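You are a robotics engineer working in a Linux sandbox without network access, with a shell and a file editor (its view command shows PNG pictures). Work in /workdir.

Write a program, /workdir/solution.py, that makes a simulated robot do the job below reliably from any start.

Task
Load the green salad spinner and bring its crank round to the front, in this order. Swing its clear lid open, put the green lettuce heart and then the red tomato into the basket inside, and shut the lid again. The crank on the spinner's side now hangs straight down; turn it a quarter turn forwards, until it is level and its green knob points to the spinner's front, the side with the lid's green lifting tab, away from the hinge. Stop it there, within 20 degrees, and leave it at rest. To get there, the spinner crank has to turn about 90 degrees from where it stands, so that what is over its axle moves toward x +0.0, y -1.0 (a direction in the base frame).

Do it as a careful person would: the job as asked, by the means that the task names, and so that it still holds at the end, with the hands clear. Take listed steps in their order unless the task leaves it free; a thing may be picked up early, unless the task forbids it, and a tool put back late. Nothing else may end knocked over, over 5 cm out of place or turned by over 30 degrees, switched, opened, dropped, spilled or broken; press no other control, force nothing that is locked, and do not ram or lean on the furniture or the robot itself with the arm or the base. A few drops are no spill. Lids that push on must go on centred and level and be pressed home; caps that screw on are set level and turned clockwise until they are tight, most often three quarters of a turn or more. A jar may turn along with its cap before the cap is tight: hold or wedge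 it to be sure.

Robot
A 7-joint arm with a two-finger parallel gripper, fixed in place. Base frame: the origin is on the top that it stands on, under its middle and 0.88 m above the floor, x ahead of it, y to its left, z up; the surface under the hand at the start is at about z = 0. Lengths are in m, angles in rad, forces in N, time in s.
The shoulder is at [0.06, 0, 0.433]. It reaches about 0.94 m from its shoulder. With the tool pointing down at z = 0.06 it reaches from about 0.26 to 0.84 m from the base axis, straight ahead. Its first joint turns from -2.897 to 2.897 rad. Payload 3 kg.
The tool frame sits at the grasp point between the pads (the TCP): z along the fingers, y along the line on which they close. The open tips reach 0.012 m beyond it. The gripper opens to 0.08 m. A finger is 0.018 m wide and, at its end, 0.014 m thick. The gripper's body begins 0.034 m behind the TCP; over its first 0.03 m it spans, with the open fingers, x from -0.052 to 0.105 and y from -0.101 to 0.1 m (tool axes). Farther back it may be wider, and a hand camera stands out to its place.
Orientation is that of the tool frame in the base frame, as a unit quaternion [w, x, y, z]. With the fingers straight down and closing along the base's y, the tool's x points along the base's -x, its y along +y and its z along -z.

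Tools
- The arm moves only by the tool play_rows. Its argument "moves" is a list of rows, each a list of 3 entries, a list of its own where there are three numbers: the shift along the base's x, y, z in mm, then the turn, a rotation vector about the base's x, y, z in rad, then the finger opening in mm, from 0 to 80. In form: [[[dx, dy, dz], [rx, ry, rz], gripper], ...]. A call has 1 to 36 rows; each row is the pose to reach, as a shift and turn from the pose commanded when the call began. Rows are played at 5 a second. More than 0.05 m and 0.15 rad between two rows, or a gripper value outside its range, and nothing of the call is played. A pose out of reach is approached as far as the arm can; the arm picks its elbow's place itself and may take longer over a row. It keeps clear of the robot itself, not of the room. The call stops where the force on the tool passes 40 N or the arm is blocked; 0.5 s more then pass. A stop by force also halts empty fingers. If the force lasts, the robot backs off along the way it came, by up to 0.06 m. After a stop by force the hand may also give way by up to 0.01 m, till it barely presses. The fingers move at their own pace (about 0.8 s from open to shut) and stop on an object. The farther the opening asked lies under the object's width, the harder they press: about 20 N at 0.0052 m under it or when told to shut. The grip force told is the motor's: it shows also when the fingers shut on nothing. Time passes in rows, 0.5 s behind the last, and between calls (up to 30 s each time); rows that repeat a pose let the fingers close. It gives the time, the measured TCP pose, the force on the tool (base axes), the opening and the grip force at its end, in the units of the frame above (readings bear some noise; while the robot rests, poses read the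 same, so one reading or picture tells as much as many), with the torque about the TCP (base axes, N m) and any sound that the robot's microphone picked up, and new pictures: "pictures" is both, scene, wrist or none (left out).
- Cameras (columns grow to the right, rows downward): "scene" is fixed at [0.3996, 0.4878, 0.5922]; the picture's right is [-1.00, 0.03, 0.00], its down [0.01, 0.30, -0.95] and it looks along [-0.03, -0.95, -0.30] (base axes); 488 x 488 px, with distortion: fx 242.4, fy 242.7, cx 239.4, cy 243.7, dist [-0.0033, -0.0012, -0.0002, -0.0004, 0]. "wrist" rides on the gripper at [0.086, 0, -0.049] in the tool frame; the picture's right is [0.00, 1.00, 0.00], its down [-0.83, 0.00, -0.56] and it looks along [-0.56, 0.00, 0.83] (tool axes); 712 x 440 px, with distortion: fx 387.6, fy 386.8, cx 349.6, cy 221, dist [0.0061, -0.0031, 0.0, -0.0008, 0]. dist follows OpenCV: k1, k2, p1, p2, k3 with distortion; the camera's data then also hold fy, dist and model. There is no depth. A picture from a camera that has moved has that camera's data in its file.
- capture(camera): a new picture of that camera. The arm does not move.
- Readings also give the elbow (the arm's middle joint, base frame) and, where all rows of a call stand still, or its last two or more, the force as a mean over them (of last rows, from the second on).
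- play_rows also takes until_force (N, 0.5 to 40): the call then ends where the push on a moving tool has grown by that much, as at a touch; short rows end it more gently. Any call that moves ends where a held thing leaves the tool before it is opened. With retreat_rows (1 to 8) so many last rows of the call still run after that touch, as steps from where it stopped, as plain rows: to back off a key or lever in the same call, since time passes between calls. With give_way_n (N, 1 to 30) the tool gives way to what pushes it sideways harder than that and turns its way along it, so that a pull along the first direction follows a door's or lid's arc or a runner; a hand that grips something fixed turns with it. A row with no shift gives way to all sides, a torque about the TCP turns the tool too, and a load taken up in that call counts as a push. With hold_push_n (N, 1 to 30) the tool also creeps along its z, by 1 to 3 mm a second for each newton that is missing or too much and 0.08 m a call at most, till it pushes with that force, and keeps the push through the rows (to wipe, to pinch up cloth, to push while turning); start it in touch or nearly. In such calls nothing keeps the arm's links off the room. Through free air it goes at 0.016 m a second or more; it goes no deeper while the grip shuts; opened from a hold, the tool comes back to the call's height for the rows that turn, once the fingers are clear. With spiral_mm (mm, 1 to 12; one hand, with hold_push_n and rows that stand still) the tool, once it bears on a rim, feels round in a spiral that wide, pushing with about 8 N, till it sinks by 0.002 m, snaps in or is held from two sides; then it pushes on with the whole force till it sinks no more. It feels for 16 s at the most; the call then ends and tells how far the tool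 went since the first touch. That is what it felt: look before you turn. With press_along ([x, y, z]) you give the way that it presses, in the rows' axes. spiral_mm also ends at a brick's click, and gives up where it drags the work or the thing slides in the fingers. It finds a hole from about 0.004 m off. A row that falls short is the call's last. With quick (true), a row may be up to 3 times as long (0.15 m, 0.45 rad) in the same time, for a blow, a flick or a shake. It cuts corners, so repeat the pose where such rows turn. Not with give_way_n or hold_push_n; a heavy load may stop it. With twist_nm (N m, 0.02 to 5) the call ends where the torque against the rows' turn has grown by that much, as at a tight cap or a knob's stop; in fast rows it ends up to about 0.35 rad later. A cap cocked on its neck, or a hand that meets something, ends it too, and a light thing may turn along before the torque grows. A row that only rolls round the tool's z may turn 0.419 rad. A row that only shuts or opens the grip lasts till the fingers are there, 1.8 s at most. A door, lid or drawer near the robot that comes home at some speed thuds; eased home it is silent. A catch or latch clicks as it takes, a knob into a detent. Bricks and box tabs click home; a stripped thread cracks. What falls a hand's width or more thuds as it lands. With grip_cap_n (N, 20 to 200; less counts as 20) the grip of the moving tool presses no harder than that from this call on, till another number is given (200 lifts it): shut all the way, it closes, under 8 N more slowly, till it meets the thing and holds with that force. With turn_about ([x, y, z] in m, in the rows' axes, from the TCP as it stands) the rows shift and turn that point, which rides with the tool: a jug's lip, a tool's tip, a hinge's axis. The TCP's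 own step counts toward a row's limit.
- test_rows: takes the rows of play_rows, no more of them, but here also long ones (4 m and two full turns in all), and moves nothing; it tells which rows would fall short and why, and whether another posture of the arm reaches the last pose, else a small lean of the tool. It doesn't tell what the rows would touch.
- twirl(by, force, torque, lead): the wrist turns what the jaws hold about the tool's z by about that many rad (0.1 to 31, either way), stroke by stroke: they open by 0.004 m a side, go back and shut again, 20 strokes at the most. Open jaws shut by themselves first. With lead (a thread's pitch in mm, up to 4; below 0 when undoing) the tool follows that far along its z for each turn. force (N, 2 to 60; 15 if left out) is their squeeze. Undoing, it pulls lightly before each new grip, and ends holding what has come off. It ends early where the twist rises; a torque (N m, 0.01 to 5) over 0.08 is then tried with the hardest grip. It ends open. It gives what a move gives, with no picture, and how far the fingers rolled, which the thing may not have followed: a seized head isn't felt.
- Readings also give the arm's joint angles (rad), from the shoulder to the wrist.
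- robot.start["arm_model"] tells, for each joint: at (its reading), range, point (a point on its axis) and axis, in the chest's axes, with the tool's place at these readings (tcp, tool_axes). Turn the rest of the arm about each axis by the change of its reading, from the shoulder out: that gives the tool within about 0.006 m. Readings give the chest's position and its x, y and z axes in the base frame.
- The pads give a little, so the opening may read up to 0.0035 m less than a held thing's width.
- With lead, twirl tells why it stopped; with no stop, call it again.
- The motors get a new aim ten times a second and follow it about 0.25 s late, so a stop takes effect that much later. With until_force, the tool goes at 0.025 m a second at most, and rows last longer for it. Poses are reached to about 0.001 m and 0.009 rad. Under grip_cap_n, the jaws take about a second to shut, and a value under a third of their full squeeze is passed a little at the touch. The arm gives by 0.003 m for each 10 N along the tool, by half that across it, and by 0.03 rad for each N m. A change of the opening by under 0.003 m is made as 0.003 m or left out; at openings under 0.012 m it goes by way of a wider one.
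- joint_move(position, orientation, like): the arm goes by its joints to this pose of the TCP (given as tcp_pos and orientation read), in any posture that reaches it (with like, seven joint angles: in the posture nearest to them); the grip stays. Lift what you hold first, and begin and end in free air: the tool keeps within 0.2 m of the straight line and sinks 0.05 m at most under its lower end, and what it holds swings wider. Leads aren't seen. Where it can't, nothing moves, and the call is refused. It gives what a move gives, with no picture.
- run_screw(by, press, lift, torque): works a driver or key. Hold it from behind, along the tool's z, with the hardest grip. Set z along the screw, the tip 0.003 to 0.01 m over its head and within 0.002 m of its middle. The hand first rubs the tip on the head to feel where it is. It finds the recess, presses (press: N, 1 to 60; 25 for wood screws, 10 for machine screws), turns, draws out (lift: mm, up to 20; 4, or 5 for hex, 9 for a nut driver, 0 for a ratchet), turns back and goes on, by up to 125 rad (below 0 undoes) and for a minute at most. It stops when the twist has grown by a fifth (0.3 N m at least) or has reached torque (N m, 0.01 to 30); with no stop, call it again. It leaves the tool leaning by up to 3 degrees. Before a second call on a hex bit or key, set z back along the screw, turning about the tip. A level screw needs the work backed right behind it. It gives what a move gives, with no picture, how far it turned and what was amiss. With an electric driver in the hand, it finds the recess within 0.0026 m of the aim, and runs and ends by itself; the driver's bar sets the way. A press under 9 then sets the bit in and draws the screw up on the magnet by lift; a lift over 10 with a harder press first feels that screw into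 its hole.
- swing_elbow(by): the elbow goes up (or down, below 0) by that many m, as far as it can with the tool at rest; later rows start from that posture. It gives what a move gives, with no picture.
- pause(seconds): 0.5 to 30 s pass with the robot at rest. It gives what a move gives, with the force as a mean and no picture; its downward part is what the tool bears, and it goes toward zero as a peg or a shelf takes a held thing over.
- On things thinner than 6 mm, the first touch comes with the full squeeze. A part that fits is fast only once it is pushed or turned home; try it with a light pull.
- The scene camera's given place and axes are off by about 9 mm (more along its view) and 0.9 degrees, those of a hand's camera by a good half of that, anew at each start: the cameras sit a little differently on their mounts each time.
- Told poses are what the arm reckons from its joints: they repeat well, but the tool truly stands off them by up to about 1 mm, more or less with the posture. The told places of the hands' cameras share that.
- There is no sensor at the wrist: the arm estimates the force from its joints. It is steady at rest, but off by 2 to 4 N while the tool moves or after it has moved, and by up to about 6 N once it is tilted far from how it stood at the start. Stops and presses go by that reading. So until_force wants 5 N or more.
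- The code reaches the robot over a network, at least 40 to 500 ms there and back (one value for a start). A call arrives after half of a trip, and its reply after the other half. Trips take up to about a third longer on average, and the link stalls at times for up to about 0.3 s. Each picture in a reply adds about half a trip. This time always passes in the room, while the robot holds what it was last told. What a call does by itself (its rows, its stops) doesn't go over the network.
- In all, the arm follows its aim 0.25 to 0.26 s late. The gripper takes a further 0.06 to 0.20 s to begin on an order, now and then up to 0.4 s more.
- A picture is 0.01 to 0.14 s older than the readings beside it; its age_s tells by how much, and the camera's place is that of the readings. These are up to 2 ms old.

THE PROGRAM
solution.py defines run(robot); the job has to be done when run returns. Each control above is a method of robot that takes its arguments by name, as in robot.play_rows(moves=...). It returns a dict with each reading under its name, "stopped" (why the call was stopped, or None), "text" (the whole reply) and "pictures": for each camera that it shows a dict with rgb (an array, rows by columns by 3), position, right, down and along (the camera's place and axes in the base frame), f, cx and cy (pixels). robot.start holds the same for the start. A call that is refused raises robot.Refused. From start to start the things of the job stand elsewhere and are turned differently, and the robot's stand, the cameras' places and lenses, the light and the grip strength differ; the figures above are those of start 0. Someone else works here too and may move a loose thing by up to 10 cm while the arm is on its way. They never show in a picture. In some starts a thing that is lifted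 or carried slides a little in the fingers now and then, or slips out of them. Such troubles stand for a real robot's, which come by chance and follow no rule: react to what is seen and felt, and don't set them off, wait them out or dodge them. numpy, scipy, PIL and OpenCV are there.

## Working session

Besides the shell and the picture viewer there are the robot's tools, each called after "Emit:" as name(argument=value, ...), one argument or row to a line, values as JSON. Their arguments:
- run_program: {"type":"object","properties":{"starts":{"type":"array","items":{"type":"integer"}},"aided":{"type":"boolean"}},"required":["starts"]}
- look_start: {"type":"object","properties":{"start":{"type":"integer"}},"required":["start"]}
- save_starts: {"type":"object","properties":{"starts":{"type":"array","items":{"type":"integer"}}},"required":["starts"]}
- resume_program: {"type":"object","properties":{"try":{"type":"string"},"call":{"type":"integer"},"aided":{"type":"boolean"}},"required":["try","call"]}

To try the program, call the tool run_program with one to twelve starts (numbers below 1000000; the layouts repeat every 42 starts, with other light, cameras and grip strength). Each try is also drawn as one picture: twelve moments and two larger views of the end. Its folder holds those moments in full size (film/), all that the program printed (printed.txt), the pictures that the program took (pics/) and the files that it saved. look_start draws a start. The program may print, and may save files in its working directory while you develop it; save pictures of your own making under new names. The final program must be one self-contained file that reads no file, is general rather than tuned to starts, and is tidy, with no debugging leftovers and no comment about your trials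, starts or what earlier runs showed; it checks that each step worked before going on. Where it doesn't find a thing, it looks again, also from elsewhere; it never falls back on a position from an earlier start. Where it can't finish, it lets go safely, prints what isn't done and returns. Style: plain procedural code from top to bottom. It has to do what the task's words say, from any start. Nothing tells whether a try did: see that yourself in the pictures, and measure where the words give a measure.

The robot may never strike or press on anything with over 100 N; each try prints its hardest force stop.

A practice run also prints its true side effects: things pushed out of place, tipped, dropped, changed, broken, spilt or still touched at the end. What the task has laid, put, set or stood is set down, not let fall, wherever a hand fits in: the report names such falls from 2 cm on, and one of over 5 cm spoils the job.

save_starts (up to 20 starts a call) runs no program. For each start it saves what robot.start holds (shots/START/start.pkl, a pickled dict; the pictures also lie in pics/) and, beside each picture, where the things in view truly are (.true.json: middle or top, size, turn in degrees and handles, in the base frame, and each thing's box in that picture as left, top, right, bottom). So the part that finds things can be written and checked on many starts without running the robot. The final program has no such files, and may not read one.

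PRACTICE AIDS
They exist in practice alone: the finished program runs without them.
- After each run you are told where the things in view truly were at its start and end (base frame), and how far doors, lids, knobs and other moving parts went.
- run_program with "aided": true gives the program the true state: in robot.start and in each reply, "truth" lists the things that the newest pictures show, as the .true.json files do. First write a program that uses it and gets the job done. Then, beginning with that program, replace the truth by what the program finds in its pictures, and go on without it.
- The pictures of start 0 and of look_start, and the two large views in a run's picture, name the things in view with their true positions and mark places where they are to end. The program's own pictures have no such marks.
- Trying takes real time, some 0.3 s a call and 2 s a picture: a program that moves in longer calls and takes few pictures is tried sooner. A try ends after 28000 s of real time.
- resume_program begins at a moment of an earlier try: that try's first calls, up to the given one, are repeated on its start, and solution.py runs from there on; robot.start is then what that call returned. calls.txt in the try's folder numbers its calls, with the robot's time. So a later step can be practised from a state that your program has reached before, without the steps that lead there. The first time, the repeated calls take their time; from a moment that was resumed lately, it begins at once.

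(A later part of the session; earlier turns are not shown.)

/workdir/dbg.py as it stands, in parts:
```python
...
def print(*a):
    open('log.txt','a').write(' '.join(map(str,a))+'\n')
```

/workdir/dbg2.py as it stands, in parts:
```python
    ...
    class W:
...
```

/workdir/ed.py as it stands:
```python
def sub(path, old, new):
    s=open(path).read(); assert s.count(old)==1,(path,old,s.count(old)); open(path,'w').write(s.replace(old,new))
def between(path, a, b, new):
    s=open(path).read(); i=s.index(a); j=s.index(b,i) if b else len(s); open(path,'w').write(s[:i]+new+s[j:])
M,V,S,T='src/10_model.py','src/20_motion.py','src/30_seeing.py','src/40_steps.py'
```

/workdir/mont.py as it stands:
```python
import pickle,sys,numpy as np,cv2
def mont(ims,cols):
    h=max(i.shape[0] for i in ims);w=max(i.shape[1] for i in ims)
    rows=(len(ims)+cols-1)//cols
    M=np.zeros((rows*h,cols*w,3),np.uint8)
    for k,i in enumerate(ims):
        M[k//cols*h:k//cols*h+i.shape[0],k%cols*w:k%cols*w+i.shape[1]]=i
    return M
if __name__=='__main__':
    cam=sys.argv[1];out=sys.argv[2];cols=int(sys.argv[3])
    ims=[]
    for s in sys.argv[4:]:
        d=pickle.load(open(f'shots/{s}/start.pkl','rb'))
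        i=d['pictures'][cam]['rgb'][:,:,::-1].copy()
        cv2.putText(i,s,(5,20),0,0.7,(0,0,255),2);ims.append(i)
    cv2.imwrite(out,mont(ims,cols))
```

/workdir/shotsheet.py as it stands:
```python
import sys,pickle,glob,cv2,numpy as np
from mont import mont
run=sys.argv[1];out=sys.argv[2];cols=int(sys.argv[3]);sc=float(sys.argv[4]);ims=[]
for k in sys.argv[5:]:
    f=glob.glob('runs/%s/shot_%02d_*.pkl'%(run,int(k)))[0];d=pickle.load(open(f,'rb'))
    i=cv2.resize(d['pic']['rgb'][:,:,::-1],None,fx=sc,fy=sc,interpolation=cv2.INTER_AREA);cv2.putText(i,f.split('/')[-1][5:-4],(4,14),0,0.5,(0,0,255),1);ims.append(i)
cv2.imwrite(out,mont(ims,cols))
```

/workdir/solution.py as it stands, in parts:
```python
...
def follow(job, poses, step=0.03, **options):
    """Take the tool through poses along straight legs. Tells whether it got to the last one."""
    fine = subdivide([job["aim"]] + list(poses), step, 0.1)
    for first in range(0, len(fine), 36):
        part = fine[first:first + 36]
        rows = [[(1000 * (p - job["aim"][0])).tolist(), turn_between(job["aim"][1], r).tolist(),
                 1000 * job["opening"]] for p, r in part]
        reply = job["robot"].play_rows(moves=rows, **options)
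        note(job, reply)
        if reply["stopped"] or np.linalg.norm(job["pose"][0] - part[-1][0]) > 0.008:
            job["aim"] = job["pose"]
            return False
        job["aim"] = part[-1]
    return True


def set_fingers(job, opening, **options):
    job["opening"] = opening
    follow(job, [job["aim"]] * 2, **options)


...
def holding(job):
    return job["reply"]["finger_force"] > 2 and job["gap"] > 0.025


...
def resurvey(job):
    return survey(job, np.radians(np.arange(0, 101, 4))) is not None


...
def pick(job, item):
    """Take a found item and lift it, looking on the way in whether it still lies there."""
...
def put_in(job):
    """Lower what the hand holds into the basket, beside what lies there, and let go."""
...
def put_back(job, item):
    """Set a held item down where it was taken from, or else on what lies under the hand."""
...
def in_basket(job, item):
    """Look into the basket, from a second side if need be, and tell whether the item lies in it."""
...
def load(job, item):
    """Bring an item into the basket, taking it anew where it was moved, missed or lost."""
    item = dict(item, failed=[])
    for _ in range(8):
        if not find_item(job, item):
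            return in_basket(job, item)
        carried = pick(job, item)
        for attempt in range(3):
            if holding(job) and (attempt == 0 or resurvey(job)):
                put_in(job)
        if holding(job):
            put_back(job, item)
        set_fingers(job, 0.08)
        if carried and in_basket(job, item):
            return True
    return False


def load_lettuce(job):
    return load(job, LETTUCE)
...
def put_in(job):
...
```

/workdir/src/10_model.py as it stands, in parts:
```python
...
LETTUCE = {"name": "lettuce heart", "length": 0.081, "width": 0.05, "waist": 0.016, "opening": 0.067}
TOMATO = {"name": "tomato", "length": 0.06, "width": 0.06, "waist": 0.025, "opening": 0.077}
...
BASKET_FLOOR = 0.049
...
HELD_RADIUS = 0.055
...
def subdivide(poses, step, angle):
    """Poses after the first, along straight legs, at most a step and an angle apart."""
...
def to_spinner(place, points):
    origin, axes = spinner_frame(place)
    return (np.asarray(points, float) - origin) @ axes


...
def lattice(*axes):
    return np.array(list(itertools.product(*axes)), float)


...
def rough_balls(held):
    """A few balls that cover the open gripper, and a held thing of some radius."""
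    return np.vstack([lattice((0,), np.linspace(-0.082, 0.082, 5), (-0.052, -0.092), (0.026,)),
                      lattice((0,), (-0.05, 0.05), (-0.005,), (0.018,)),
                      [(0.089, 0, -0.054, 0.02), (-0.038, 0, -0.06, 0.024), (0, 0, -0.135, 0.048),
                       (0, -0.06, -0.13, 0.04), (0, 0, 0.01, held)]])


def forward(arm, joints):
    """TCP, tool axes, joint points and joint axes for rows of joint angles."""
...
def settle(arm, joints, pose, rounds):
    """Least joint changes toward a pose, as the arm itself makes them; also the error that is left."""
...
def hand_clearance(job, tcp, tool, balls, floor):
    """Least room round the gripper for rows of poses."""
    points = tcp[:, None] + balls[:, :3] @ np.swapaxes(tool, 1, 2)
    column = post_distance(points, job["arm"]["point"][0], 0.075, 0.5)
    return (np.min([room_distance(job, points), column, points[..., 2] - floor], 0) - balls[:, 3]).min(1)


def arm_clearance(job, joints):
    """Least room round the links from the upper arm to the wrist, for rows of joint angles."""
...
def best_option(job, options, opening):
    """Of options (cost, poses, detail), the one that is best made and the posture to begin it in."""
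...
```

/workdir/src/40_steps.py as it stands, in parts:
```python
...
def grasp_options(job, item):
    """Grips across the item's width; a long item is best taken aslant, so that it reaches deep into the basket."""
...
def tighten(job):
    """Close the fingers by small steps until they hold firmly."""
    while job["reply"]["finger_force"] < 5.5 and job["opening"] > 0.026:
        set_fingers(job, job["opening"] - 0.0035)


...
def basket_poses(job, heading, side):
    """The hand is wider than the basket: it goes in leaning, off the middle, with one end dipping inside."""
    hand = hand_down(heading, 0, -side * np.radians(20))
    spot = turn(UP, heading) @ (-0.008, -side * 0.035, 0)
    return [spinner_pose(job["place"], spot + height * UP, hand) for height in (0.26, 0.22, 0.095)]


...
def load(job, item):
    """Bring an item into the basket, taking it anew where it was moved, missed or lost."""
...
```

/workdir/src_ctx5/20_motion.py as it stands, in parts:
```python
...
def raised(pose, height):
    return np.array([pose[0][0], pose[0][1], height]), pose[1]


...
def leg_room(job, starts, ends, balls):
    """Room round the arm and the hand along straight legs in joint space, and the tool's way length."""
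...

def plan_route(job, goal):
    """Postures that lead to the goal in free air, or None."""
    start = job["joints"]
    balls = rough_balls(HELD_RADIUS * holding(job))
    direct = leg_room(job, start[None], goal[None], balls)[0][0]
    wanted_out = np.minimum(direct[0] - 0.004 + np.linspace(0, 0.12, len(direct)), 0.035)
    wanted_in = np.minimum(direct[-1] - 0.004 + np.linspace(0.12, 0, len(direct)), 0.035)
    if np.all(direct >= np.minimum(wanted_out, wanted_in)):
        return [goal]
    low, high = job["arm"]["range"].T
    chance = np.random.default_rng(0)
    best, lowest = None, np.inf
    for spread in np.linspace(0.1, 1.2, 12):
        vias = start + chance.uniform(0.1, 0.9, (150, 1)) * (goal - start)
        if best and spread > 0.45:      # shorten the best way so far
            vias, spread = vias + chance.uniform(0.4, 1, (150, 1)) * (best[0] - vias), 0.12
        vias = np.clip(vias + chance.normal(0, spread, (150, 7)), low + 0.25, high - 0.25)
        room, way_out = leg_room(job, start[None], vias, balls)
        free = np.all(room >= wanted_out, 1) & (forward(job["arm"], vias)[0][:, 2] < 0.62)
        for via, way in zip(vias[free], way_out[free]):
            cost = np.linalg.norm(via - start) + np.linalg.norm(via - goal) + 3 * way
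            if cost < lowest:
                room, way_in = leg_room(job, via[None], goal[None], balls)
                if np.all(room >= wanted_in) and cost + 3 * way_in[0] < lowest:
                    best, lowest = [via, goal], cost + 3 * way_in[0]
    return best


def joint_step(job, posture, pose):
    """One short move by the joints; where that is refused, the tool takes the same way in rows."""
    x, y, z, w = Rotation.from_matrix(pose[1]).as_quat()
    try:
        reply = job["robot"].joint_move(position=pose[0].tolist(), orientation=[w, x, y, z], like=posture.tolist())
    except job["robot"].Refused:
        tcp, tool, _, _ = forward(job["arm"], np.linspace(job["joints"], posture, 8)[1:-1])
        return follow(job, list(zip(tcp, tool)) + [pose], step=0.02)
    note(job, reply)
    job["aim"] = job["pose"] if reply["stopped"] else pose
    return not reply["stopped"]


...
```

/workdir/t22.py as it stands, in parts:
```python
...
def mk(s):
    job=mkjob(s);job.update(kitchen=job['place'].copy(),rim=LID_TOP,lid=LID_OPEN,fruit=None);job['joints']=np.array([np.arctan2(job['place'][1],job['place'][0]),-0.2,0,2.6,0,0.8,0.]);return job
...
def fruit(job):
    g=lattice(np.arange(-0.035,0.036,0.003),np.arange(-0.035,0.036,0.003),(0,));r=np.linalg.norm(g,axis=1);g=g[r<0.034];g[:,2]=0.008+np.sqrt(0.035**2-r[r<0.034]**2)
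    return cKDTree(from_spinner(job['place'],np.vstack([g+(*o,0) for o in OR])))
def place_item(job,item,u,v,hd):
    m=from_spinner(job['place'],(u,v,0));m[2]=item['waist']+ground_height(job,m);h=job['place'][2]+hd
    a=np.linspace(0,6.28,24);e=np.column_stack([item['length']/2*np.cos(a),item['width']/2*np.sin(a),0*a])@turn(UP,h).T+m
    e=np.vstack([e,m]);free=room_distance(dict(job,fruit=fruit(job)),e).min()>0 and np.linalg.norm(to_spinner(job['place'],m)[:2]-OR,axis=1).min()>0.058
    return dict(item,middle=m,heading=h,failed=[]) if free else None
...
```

```bash
cd /workdir; sed -n '/pick True/,$p' runs/030_start27/log.txt | grep -E "capture|survey|put_back|put_in|pick|find_item" | awk '{printf "%s ",($2=="capture")?$5:$2":"$3}'; echo; grep -B3 -A3 "pick True" runs/030_start27/log.txt | cut -c1-160 | sed -n 8,20p; grep -B2 "NO ROUTE" runs/024_start11/log.txt runs/028_start1047/log.txt | cut -c1-190
```

```text
pick:True 16 17 18 19 20 21 find_item:True 22 23 24 pick:True put_in:None 25 26 27 survey:None 28 29 30 survey:None put_back:None 31 32 33 34 35 find_item:True pick:False 36 37 find_item:True pick:False 38 39 find_item:True pick:False 40 41 find_item:True pick:False 42 43 find_item:True pick:False 44 45 find_item:True pick:False 
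--
#93 play_ t 192.1 p [0.3861, -0.0663, 0.0252] q [-1.38, 0.97, 0.64, 2.51, 2.41, 0.44, -0.78] F [-2.0, -1.2, 1.1] gap 0.03 5.7 rows 2  
#94 play_ t 194.6 p [0.3307, -0.0933, 0.0841] q [-1.71, 0.78, 0.81, 2.72, 2.22, 0.34, -0.65] F [0.2, 0.4, -0.1] gap 0.0298 4.2 rows 8  
#95 play_ t 197.1 p [0.3304, -0.0933, 0.2201] q [-2.4, 0.83, 1.66, 2.9, 2.15, -0.08, -0.32] F [0.0, -0.3, -0.6] gap 0.0298 4.7 rows 8  
>> pick True lettuce heart est [0.407, -0.055, 0.016] hd 36 true [0.353, -0.081, 0.218] yaw -158.0 tilt 77 cpu 7.4
>> best_option cost 0.00 q [-0.165, 0.18, -0.098, 2.283, -0.184, 0.992, -1.969] cpu 1.0
>> plan_route NO ROUTE cpu 1.6
>> best_option cost 0.00 q [-0.083, 0.195, -0.2, 2.28, -0.293, 0.915, 0.886] cpu 1.2
runs/024_start11/log.txt-#3 play_ t 3.4 p [-0.0596, -0.2947, 0.6567] q [-1.77, -0.7, -0.11, 2.13, -0.07, 1.71, -1.87] F [-1.4, -0.8, -0.7] gap 0.08 0.0 rows 5  
runs/024_start11/log.txt->> best_option cost 0.22 q [-0.629, -0.158, 0.01, 2.334, -0.536, 1.302, 0.276] cpu 0.1
runs/024_start11/log.txt:>> plan_route NO ROUTE cpu 1.5
--
runs/028_start1047/log.txt->> measure True est [0.512, -0.1766, 0.7966] lid 31.8 crank -0.6 cpu 0.1
runs/028_start1047/log.txt->> best_option cost 0.22 q [-0.985, -0.287, 1.078, 2.574, 2.519, -0.374, 1.447] cpu 3.7
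runs/028_start1047/log.txt:>> plan_route NO ROUTE cpu 1.9
```

```bash
cd /workdir; python3 shotsheet.py 030_start27 my/a.png 3 0.5 25 26 27 28 29 30
```

```text
(no output)
```

View /workdir/my/a.png

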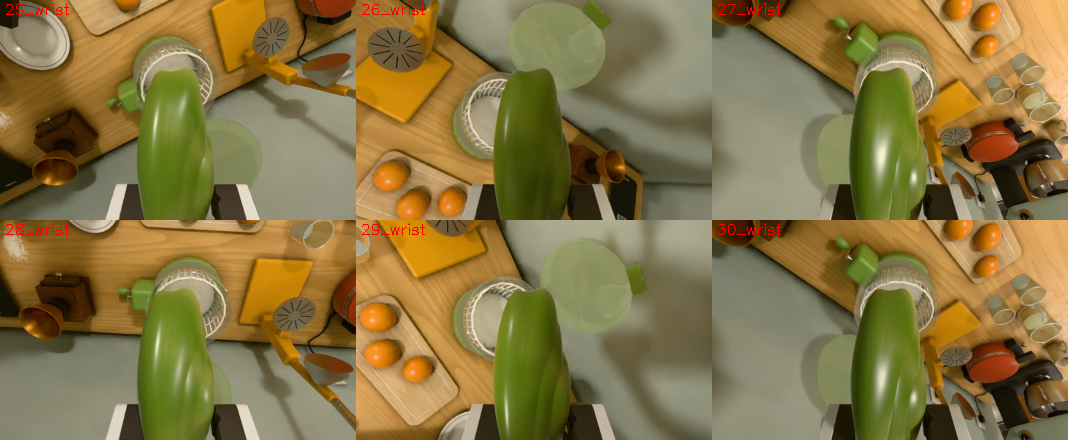

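```bash
cd /workdir; cat > t25.py <<'E'
from t22 import *
# route cases: lift posture after a random grasp -> basket posture ; view -> grasp
rng=np.random.default_rng(int(sys.argv[1]));cases=[]
def rep(job,h):job['reply']={'finger_force':9*h};job['gap']=0.045
t0=time.time()
while time.time()-t0<400:
    s=rng.choice([0,1,9,10,17,27,39]);job=mk(s);item=[LETTUCE,LETTUCE,TOMATO][rng.integers(3)]
    it=place_item(job,item,rng.uniform(-0.2,0.18),rng.uniform(0.14,0.4),rng.uniform(0,3.14))
    if it is None:continue
    home=job['joints'].copy()
    o,q=best_option(dict(job,fruit=fruit(job)),grasp_options(job,it),item['opening'])
    if o is None:continue
    cases.append((s,0,home,q))
    P=o[1];j=q[None]
    for pose in subdivide(P+[P[1],raised(P[0],0.22)],0.02,0.1):j,_=settle(job['arm'],j,pose,3)
    job['joints']=j[0]
    opts=[(0,basket_poses(job,h,side),None) for h,side in lattice(np.radians(np.arange(0,360,20)),(-1,1))]
    o2,q2=best_option(dict(job,rim=BASKET_FLOOR),opts,0.045)
    if o2 is not None:cases.append((s,1,j[0],q2))
pickle.dump(cases,open('my/routes%s.pkl'%sys.argv[1],'wb'));print(len(cases))
E
cat > t26.py <<'E'
from t22 import *
cases=pickle.load(open('my/routes%s.pkl'%sys.argv[1],'rb'))
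if sys.argv[1]=='1':cases=[(27,1,np.array([-2.4,0.83,1.66,2.9,2.15,-0.08,-0.32]),np.array([-0.165,0.18,-0.098,2.283,-0.184,0.992,-1.969])),(27,1,np.array([-2.4,0.83,1.66,2.9,2.15,-0.08,-0.32]),np.array([-0.083,0.195,-0.2,2.28,-0.293,0.915,0.886]))]+cases
J={s:mk(s) for s in LAY};n={};t0=time.time();W=[]
for k,(s,h,a,b) in enumerate(cases):
    job=J[s];job['joints']=a;job['reply']={'finger_force':9*h};job['gap']=0.045
    r=plan_route(job,b);key=(h,None if r is None else len(r));n[key]=n.get(key,0)+1
    if r is None:
        B=rough_balls(HELD_RADIUS*h);d=leg_room(job,a[None],b[None],B)[0][0];print(k,s,h,a,b,'room',d[0].round(3),d.min().round(3),d[-1].round(3))
    else:
        q=np.array([a]+r);W.append((np.linalg.norm(np.diff(q,axis=0),axis=1).sum(),leg_room(job,q[:-1],q[1:],rough_balls(0))[1].sum()))
print(n,'cpu %.0f'%(time.time()-t0),'mean joint way, tool way',np.mean(W,0),'max',np.max(W,0))
E
export OMP_NUM_THREADS=1; (python3 t25.py 1 & python3 t25.py 2; wait); (python3 t26.py 1 >/tmp/a1 & python3 t26.py 2 >/tmp/a2; wait); cat /tmp/a1 /tmp/a2 | cut -c1-170
```

```text
200
196
Still running in the background as job /tmp/bash_jobs.1000/a4d8c52f38b0 (pid 7290).
```

```bash
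cat /tmp/bash_jobs.1000/a4d8c52f38b0/stdout | tail -30
```

```text
200
196
0 27 1 [-2.4   0.83  1.66  2.9   2.15 -0.08 -0.32] [-0.165  0.18  -0.098  2.283 -0.184  0.992 -1.969] room 0.04 -0.082 0.026
1 27 1 [-2.4   0.83  1.66  2.9   2.15 -0.08 -0.32] [-0.083  0.195 -0.2    2.28  -0.293  0.915  0.886] room 0.04 -0.091 0.026
33 1 1 [ 1.026  0.684 -1.526  2.999  1.25   0.353 -2.779] [-1.102  0.198 -0.098  2.263 -0.239  0.971 -2.084] room 0.037 -0.05 0.026
85 27 1 [ 1.77   0.801 -1.675  2.894  1.243  0.855 -0.257] [ 0.072  0.179 -0.298  2.431  0.763  0.306  0.39 ] room 0.024 -0.08 0.026
{(1, None): 4, (0, 1): 85, (1, 2): 96, (0, 2): 13} cpu 326 mean joint way, tool way [1.934 0.335] max [7.735 1.211]
29 39 1 [ 0.084  0.003 -0.085  2.74   0.001  0.399  1.775] [ 0.243  0.151 -0.537  2.519  0.769  0.204  0.649] room 0.019 -0.004 0.026
161 39 1 [ 0.051 -0.008  0.011  2.755  0.     0.395  0.847] [ 0.243  0.151 -0.537  2.519  0.769  0.204  0.649] room 0.036 -0.001 0.026
173 0 1 [-0.263  0.133 -0.454  2.648 -0.516  0.18  -2.04 ] [-1.309  0.237  0.185  2.392  0.254  0.185  1.065] room 0.029 0.002 0.026
195 39 1 [ 0.078  0.018  0.009  2.719 -0.001  0.404  0.873] [ 0.243  0.151 -0.537  2.519  0.769  0.204  0.649] room 0.032 -0.0 0.026
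{(0, 1): 85, (1, 2): 96, (0, 2): 15, (1, None): 4} cpu 340 mean joint way, tool way [1.674 0.326] max [4.706 0.582]
```

```bash
cd /workdir; python3 - <<'E'
from ed import *
sub(V,'''def plan_route(job, goal):
    """Postures that lead to the goal in free air, or None."""
    start = job["joints"]
''','''def short_route(job, start, goal):
    """The goal, after one posture on the way if need be, as a route in free air; or None."""
''')
sub(V,'''def joint_step(''','''def plan_route(job, goal):
    """Postures that lead to the goal, by way of a roomy one in front of the spinner if nothing shorter does."""
    start = job["joints"]
    route = short_route(job, start, goal)
    if route is None:
        roomy = np.array([np.arctan2(*job["place"][1::-1]), -0.45, 0, 2.45, 0, 0.9, (start[6] + goal[6]) / 2])
        there = short_route(job, start, roomy)
        onward = there and short_route(job, roomy, goal)
        route = onward and there + onward
    return route


def joint_step(''')
E
sed -i 's/^for k,(s,h,a,b) in enumerate(cases):/for k,(s,h,a,b) in enumerate(cases):\n    if len(sys.argv)>2 and k not in eval(sys.argv[2]):continue/' t26.py
export OMP_NUM_THREADS=1; (python3 t26.py 1 0,1,33,85 >/tmp/a1 & python3 t26.py 2 29,161,173,195 >/tmp/a2; wait); cat /tmp/a1 /tmp/a2 | cut -c1-170; python3 - <<'E'
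from t22 import *
for s in LAY:
    job=mk(s);q=np.array([[np.arctan2(*job["place"][1::-1]), -0.45, 0, 2.45, 0, 0.9, r] for r in(-2,-1,0,1,2)]);p,R,_,_=forward(job['arm'],q)
    print(s,to_spinner(job['place'],p[0]),R[0][:,2],hand_clearance(job,p,R,rough_balls(0.055),0.11).round(3),arm_clearance(job,q).round(3))
E
```

```text
85 27 1 [ 1.77   0.801 -1.675  2.894  1.243  0.855 -0.257] [ 0.072  0.179 -0.298  2.431  0.763  0.306  0.39 ] room 0.024 -0.08 0.026
{(1, 4): 3, (1, None): 1} cpu 21 mean joint way, tool way [5.814 1.079] max [6.763 1.341]
{(1, 4): 4} cpu 24 mean joint way, tool way [3.219 0.769] max [4.139 0.827]
0 [0.009 0.087 0.489] [ 0.121 -0.207 -0.971] [ 0.018 -0.005  0.025  0.042  0.023] [0.052 0.052 0.052 0.052 0.052]
1 [0.027 0.07  0.489] [ 0.103 -0.216 -0.971] [-0.001 -0.017  0.015  0.029  0.023] [0.036 0.036 0.036 0.036 0.036]
9 [-0.012  0.105  0.489] [ 0.135 -0.197 -0.971] [0.038 0.01  0.037 0.058 0.027] [0.067 0.067 0.067 0.067 0.067]
10 [ 0.01  -0.022  0.489] [ 0.232 -0.058 -0.971] [-0.023 -0.023 -0.023 -0.023 -0.023] [-0.052 -0.052 -0.052 -0.052 -0.052]
17 [-0.051  0.027  0.489] [ 0.207  0.121 -0.971] [-0.023 -0.022 -0.01  -0.009 -0.009] [-0.008 -0.008 -0.008 -0.008 -0.008]
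27 [-0.008  0.044  0.489] [ 0.231 -0.061 -0.971] [-0.019 -0.022 -0.006  0.005  0.005] [0.01  0.01  0.01  0.009 0.009]
39 [0.009 0.027 0.489] [ 0.226 -0.079 -0.971] [-0.023 -0.022 -0.01  -0.008 -0.008] [-0.007 -0.007 -0.007 -0.007 -0.007]
```

```bash
cd /workdir; python3 - <<'E'
from t22 import *
G=lattice(np.arange(-1.1,-0.1,0.1),np.arange(2.3,2.9,0.1),np.arange(0.6,1.8,0.1));R=[]
for s in LAY:
    job=mk(s)
    for r in(-2.5,-1.5,-0.5,0.5,1.5):
        q=np.column_stack([np.full(len(G),np.arctan2(*job["place"][1::-1])),G[:,0],0*G[:,0],G[:,1],0*G[:,0],G[:,2],np.full(len(G),r)]);p,T,_,_=forward(job['arm'],q)
        R.append(np.minimum(hand_clearance(job,p,T,rough_balls(0.055),0.11),arm_clearance(job,q)))
R=np.min(R,0)
for i in np.argsort(-R)[:12]:print(G[i],R[i].round(3),np.linalg.norm(p[i,:2]).round(2),p[i,2].round(2),T[i][2,2].round(2))
print(job['arm']['range'])
E
```

```text
[-0.4  2.8  1.3] 0.073 0.3 0.31 -0.85
[-0.4  2.8  1.4] 0.073 0.27 0.31 -0.79
[-0.4  2.8  1.2] 0.073 0.32 0.3 -0.9
[-0.3  2.8  1.2] 0.071 0.3 0.28 -0.85
[-0.4  2.9  1.1] 0.069 0.29 0.27 -0.9
[-0.4  2.8  1.1] 0.067 0.34 0.3 -0.94
[-0.3  2.8  1.3] 0.067 0.28 0.28 -0.79
[-0.3  2.7  1.6] 0.066 0.26 0.33 -0.65
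[-0.3  2.7  1.3] 0.066 0.33 0.31 -0.85
[-0.3  2.7  1.2] 0.066 0.35 0.31 -0.9
[-0.3  2.7  1.4] 0.066 0.31 0.31 -0.79
[-0.3  2.7  1.5] 0.066 0.28 0.32 -0.73
[[-2.862  2.862]
 [-1.728  1.728]
 [-2.862  2.862]
 [ 0.105  3.037]
 [-2.862  2.862]
 [-0.576  3.124]
 [-3.648  2.077]]
```

```bash
cd /workdir; python3 - <<'E'
from ed import *
sub(V,'-0.45, 0, 2.45, 0, 0.9, (start','-0.4, 0, 2.75, 0, 1.15, (start')
between(T,'        carried = pick(job, item)','    return False\n\n\ndef load_lettuce','''        carried = pick(job, item)
        for _ in range(2):
            if holding(job):
                put_in(job)
        blocked = holding(job)
        if blocked:
            put_back(job, item)
        set_fingers(job, 0.08)
        if blocked and not resurvey(job):
            return False
        if carried and not blocked and in_basket(job, item):
            return True
''')
E
export OMP_NUM_THREADS=1; (python3 t26.py 1 0,1,33,85 >/tmp/a1 & python3 t26.py 2 29,161,173,195 >/tmp/a2; wait); cat /tmp/a1 /tmp/a2 | cut -c1-170; echo 'def run(robot): pass' > solution.py
```

```text
0 27 1 [-2.4   0.83  1.66  2.9   2.15 -0.08 -0.32] [-0.165  0.18  -0.098  2.283 -0.184  0.992 -1.969] room 0.04 -0.082 0.026
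33 1 1 [ 1.026  0.684 -1.526  2.999  1.25   0.353 -2.779] [-1.102  0.198 -0.098  2.263 -0.239  0.971 -2.084] room 0.037 -0.05 0.026
{(1, None): 2, (1, 3): 1, (1, 4): 1} cpu 17 mean joint way, tool way [5.989 0.92 ] max [6.567 1.322]
{(1, 4): 3, (1, 3): 1} cpu 26 mean joint way, tool way [3.16  0.487] max [4.202 0.539]
```

Emit:
resume_program(
  try="030_start35",
  call=114,
)

```text
start 35: the program ran to its end; ended at 204 s after 0 calls; force stops 0; side effects: none; picture: runs/031_start35/film.png
truly, at the start (base frame, m): spinner lid middle [0.33, -0.477, 0.168], turned to -0.0 degrees (shut 0.0, open 100.0); lettuce heart middle [0.233, -0.18, 0.024], turned -175.0 degrees; spinner basket inside top [0.33, -0.48, 0.049], turned 90.0 degrees; tomato middle [0.344, 0.016, 0.024], turned 10.0 degrees; spinner crank middle [0.13, -0.48, 0.042], turned to 90.0 degrees (shut 0.0, open 360.0); pumpkin can middle [0.043, -0.535, 0.735], turned -175.0 degrees; sprinkles jar middle [-0.147, -0.516, 0.73], turned -180.0 degrees; pumpkin can middle [0.159, -0.534, 0.735], turned -176.0 degrees; cocoa can middle [0.28, -0.535, 0.74], turned -179.0 degrees
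truly, at the end (base frame, m): spinner lid middle [0.328, -0.624, 0.292], turned to 97.0 degrees (shut 0.0, open 100.0); lettuce heart middle [0.377, -0.326, 0.013], turned -32.0 degrees; spinner basket inside top [0.328, -0.48, 0.049], turned 90.0 degrees; tomato middle [0.344, 0.016, 0.024], turned 10.0 degrees; spinner crank middle [0.129, -0.48, 0.042], turned to 90.0 degrees (shut 0.0, open 360.0); orange half middle [0.315, -0.237, 0.024], turned 180.0 degrees; orange half middle [0.395, -0.198, 0.024], turned 180.0 degrees; chopping board middle [0.35, -0.217, 0.004], turned 180.0 degrees; orange half middle [0.475, -0.238, 0.024], turned 180.0 degrees; spinner basket middle [0.328, -0.48, 0.085], turned to 450.1 degrees (shut 0.0, open 360.0); salad spinner middle [0.302, -0.49, 0.085], turned 180.0 degrees; juice glass middle [0.61, -0.185, 0.043], turned 180.0 degrees; juice glass middle [0.63, -0.28, 0.043], turned 180.0 degrees; side plate middle [0.05, -0.23, 0.011], turned 180.0 degrees; lever citrus press middle [0.61, -0.475, 0.118], turned 180.0 degrees; citrus press lever middle [0.61, -0.508, 0.367], turned to -74.9 degrees (shut -75.0, open 6.0)
truly, parts that move: spinner lid turns from 0 (shut) to 100 (open) degrees: -0 at the start, -0 to 97 on the way, 97 at the end; spinner crank turns from 0 (shut) to 360 (open) degrees: 90 at the start, 90 to 90 on the way, 90 at the end; citrus press lever turns from -75 (shut) to 6 (open) degrees: -74.9 at the start, -74.9 to -74.9 on the way, -74.9 at the end; spinner basket turns from 0 (shut) to 360 (open) degrees: 450 at the start, 450 to 450.1 on the way, 450.1 at the end; baking bench third drawer slides from 0 (shut) to 360 (open) mm: 0 at the start, 0 to 0 on the way, 0 at the end; coffee mill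 drawer slides from 0 (shut) to 85 (open) mm: 0 at the start, 0 to 0 on the way, 0 at the end; baking bench second drawer slides from 0 (shut) to 360 (open) mm: 0 at the start, 0 to 0 on the way, 0 at the end
```

Emit:
resume_program(
  try="030_start35",
  call=140,
)

```text
start 35: the program ran to its end; ended at 245 s after 0 calls; force stops 0; side effects: none; picture: runs/032_start35/film.png
truly, at the start (base frame, m): spinner lid middle [0.33, -0.477, 0.168], turned to -0.0 degrees (shut 0.0, open 100.0); lettuce heart middle [0.233, -0.18, 0.024], turned -175.0 degrees; spinner basket inside top [0.33, -0.48, 0.049], turned 90.0 degrees; tomato middle [0.344, 0.016, 0.024], turned 10.0 degrees; spinner crank middle [0.13, -0.48, 0.042], turned to 90.0 degrees (shut 0.0, open 360.0); pumpkin can middle [0.043, -0.535, 0.735], turned -175.0 degrees; sprinkles jar middle [-0.147, -0.516, 0.73], turned -180.0 degrees; pumpkin can middle [0.159, -0.534, 0.735], turned -176.0 degrees; cocoa can middle [0.28, -0.535, 0.74], turned -179.0 degrees
truly, at the end (base frame, m): spinner lid middle [0.328, -0.624, 0.292], turned to 97.0 degrees (shut 0.0, open 100.0); lettuce heart middle [0.377, -0.326, 0.013], turned -32.0 degrees; tomato middle [0.344, 0.016, 0.024], turned 10.0 degrees; spinner crank middle [0.129, -0.48, 0.042], turned to 90.0 degrees (shut 0.0, open 360.0); orange half middle [0.313, -0.235, 0.024], turned -180.0 degrees; chopping board middle [0.35, -0.217, 0.004], turned 180.0 degrees; orange half middle [0.395, -0.198, 0.024], turned 180.0 degrees; orange half middle [0.475, -0.238, 0.024], turned 180.0 degrees; spinner basket middle [0.328, -0.48, 0.085], turned to 450.1 degrees (shut 0.0, open 360.0); salad spinner middle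 [0.302, -0.49, 0.085], turned 180.0 degrees; juice glass middle [0.63, -0.28, 0.043], turned 180.0 degrees; juice glass middle [0.61, -0.185, 0.043], turned 180.0 degrees; lever citrus press middle [0.61, -0.475, 0.118], turned 180.0 degrees; baking bench third drawer middle [0.231, -0.109, -0.135], slid to 0.0 (shut 0.0, open 0.36); side plate middle [0.05, -0.23, 0.011], turned 180.0 degrees; baking bench second drawer middle [0.669, -0.11, -0.135], slid to 0.0 (shut 0.0, open 0.36)
truly, parts that move: spinner lid turns from 0 (shut) to 100 (open) degrees: -0 at the start, -0 to 97 on the way, 97 at the end; spinner crank turns from 0 (shut) to 360 (open) degrees: 90 at the start, 90 to 90 on the way, 90 at the end; spinner basket turns from 0 (shut) to 360 (open) degrees: 450.1 at the start, 450.1 to 450.1 on the way, 450.1 at the end; citrus press lever turns from -75 (shut) to 6 (open) degrees: -74.9 at the start, -74.9 to -74.9 on the way, -74.9 at the end; baking bench third drawer slides from 0 (shut) to 360 (open) mm: 0 at the start, 0 to 0 on the way, 0 at the end; baking bench second drawer slides from 0 (shut) to 360 (open) mm: 0 at the start, 0 to 0 on the way, 0 at the end
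```

```bash
cd /workdir; grep -E "^#(12[4-6]|139|14[0-3]|15[5-9]) " runs/030_start35/log.txt | sed -E 's/ q \[[^]]*\]//' | cut -c1-200; grep -m1 "gap 0.06 \|gap 0.059" runs/030_start35/log.txt | cut -c100-160
```

```text
#124 capture wrist shot 33
#125 play_ t 220.6 p [0.3715, -0.3119, 0.0365] F [0.2, -2.8, 0.1] gap 0.0667 0.2 rows 18 STOP stopped in row 12: the force on the tool changed by as much as was asked; the co 
#126 play_ t 221.7 p [0.3715, -0.3119, 0.0366] F [0.3, -2.9, 0.3] gap 0.0667 0.1 rows 2  
#139 capture wrist shot 38
#140 play_ t 244.7 p [0.3754, -0.3198, 0.0171] F [-0.4, -2.1, 1.6] gap 0.0667 0.1 rows 18  
#141 play_ t 246.0 p [0.3751, -0.3202, 0.018] F [-0.1, -2.5, 3.4] gap 0.0433 5.4 rows 2  
#142 play_ t 247.8 p [0.3751, -0.3202, 0.018] F [-0.2, -2.3, 4.4] gap 0.041 11.9 rows 2  
#143 play_ t 248.8 p [0.3701, -0.3053, 0.0354] F [1.4, -1.4, -1.2] gap 0.0371 0.1 rows 8 STOP stopped in row 3: the held thing left the tool; the commanded pose is now the me 
#155 capture wrist shot 43
#156 play_ t 271.5 p [0.3772, -0.3208, 0.0169] F [0.1, 0.2, 0.6] gap 0.0671 0.0 rows 18  
#157 play_ t 274.2 p [0.3777, -0.3207, 0.0177] F [-0.5, -2.0, -1.7] gap 0.0413 0.1 rows 2 STOP stopped in row 2: the held thing left the tool; the commanded pose is now the me 
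#158 play_ t 275.5 p [0.3777, -0.3207, 0.0178] F [-0.6, -2.3, -1.2] gap 0.0394 5.5 rows 2  
#159 play_ t 277.8 p [0.3711, -0.2594, 0.0762] F [-1.1, -1.6, -1.5] gap 0.0394 6.2 rows 8  
, 1.1, 0.7] gap 0.0597 30.6 rows 2  
```

```bash
cd /workdir; ls; cat build.sh; wc -l src/*; cat solution.py; ls runs | tail -20
```

```text
base.py
basketopt.py
build.sh
calib.py
dbg.py
dbg2.py
dev.py
ed.py
exp1.py
exp2.py
exp3.py
exp4.py
exp5.py
inj.py
kin.py
lg.sh
lidsearch.py
mock.py
mont.py
my
odd.sh
offl.py
pics
runs
shots
shotsheet.py
solution.py
src
src_ctx3
src_ctx4
src_ctx5
src_old
start0
t1.py
t10.py
t11.py
t12.py
t13.py
t14.py
t15.py
t16.py
t17.py
t18.py
t19.py
t2.py
t20.py
t21.py
t22.py
t23.py
t24.py
t25.py
t26.py
t3.py
t4.py
t5.py
t6.py
t7.py
t8.py
t9.py
tab.py
vis.py
#!/bin/bash
cd /workdir
if [ "$1" = final ]; then cat src/*.py > solution.py; else cat src/*.py dbg2.py $1 > solution.py; fi
python3 -m pyflakes solution.py 2>/dev/null; python3 -c "import runpy;runpy.run_path('solution.py')"
  288 src/10_model.py
  152 src/20_motion.py
  236 src/30_seeing.py
  413 src/40_steps.py
 1089 total
def run(robot): pass
027_start7
028_start1022
028_start1025
028_start1029
028_start1031
028_start1034
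028_start1036
028_start1037
028_start1047
029_start10
029_start15
029_start27
029_start30
029_start33
030_start17
030_start27
030_start33
030_start35
031_start35
032_start35
```

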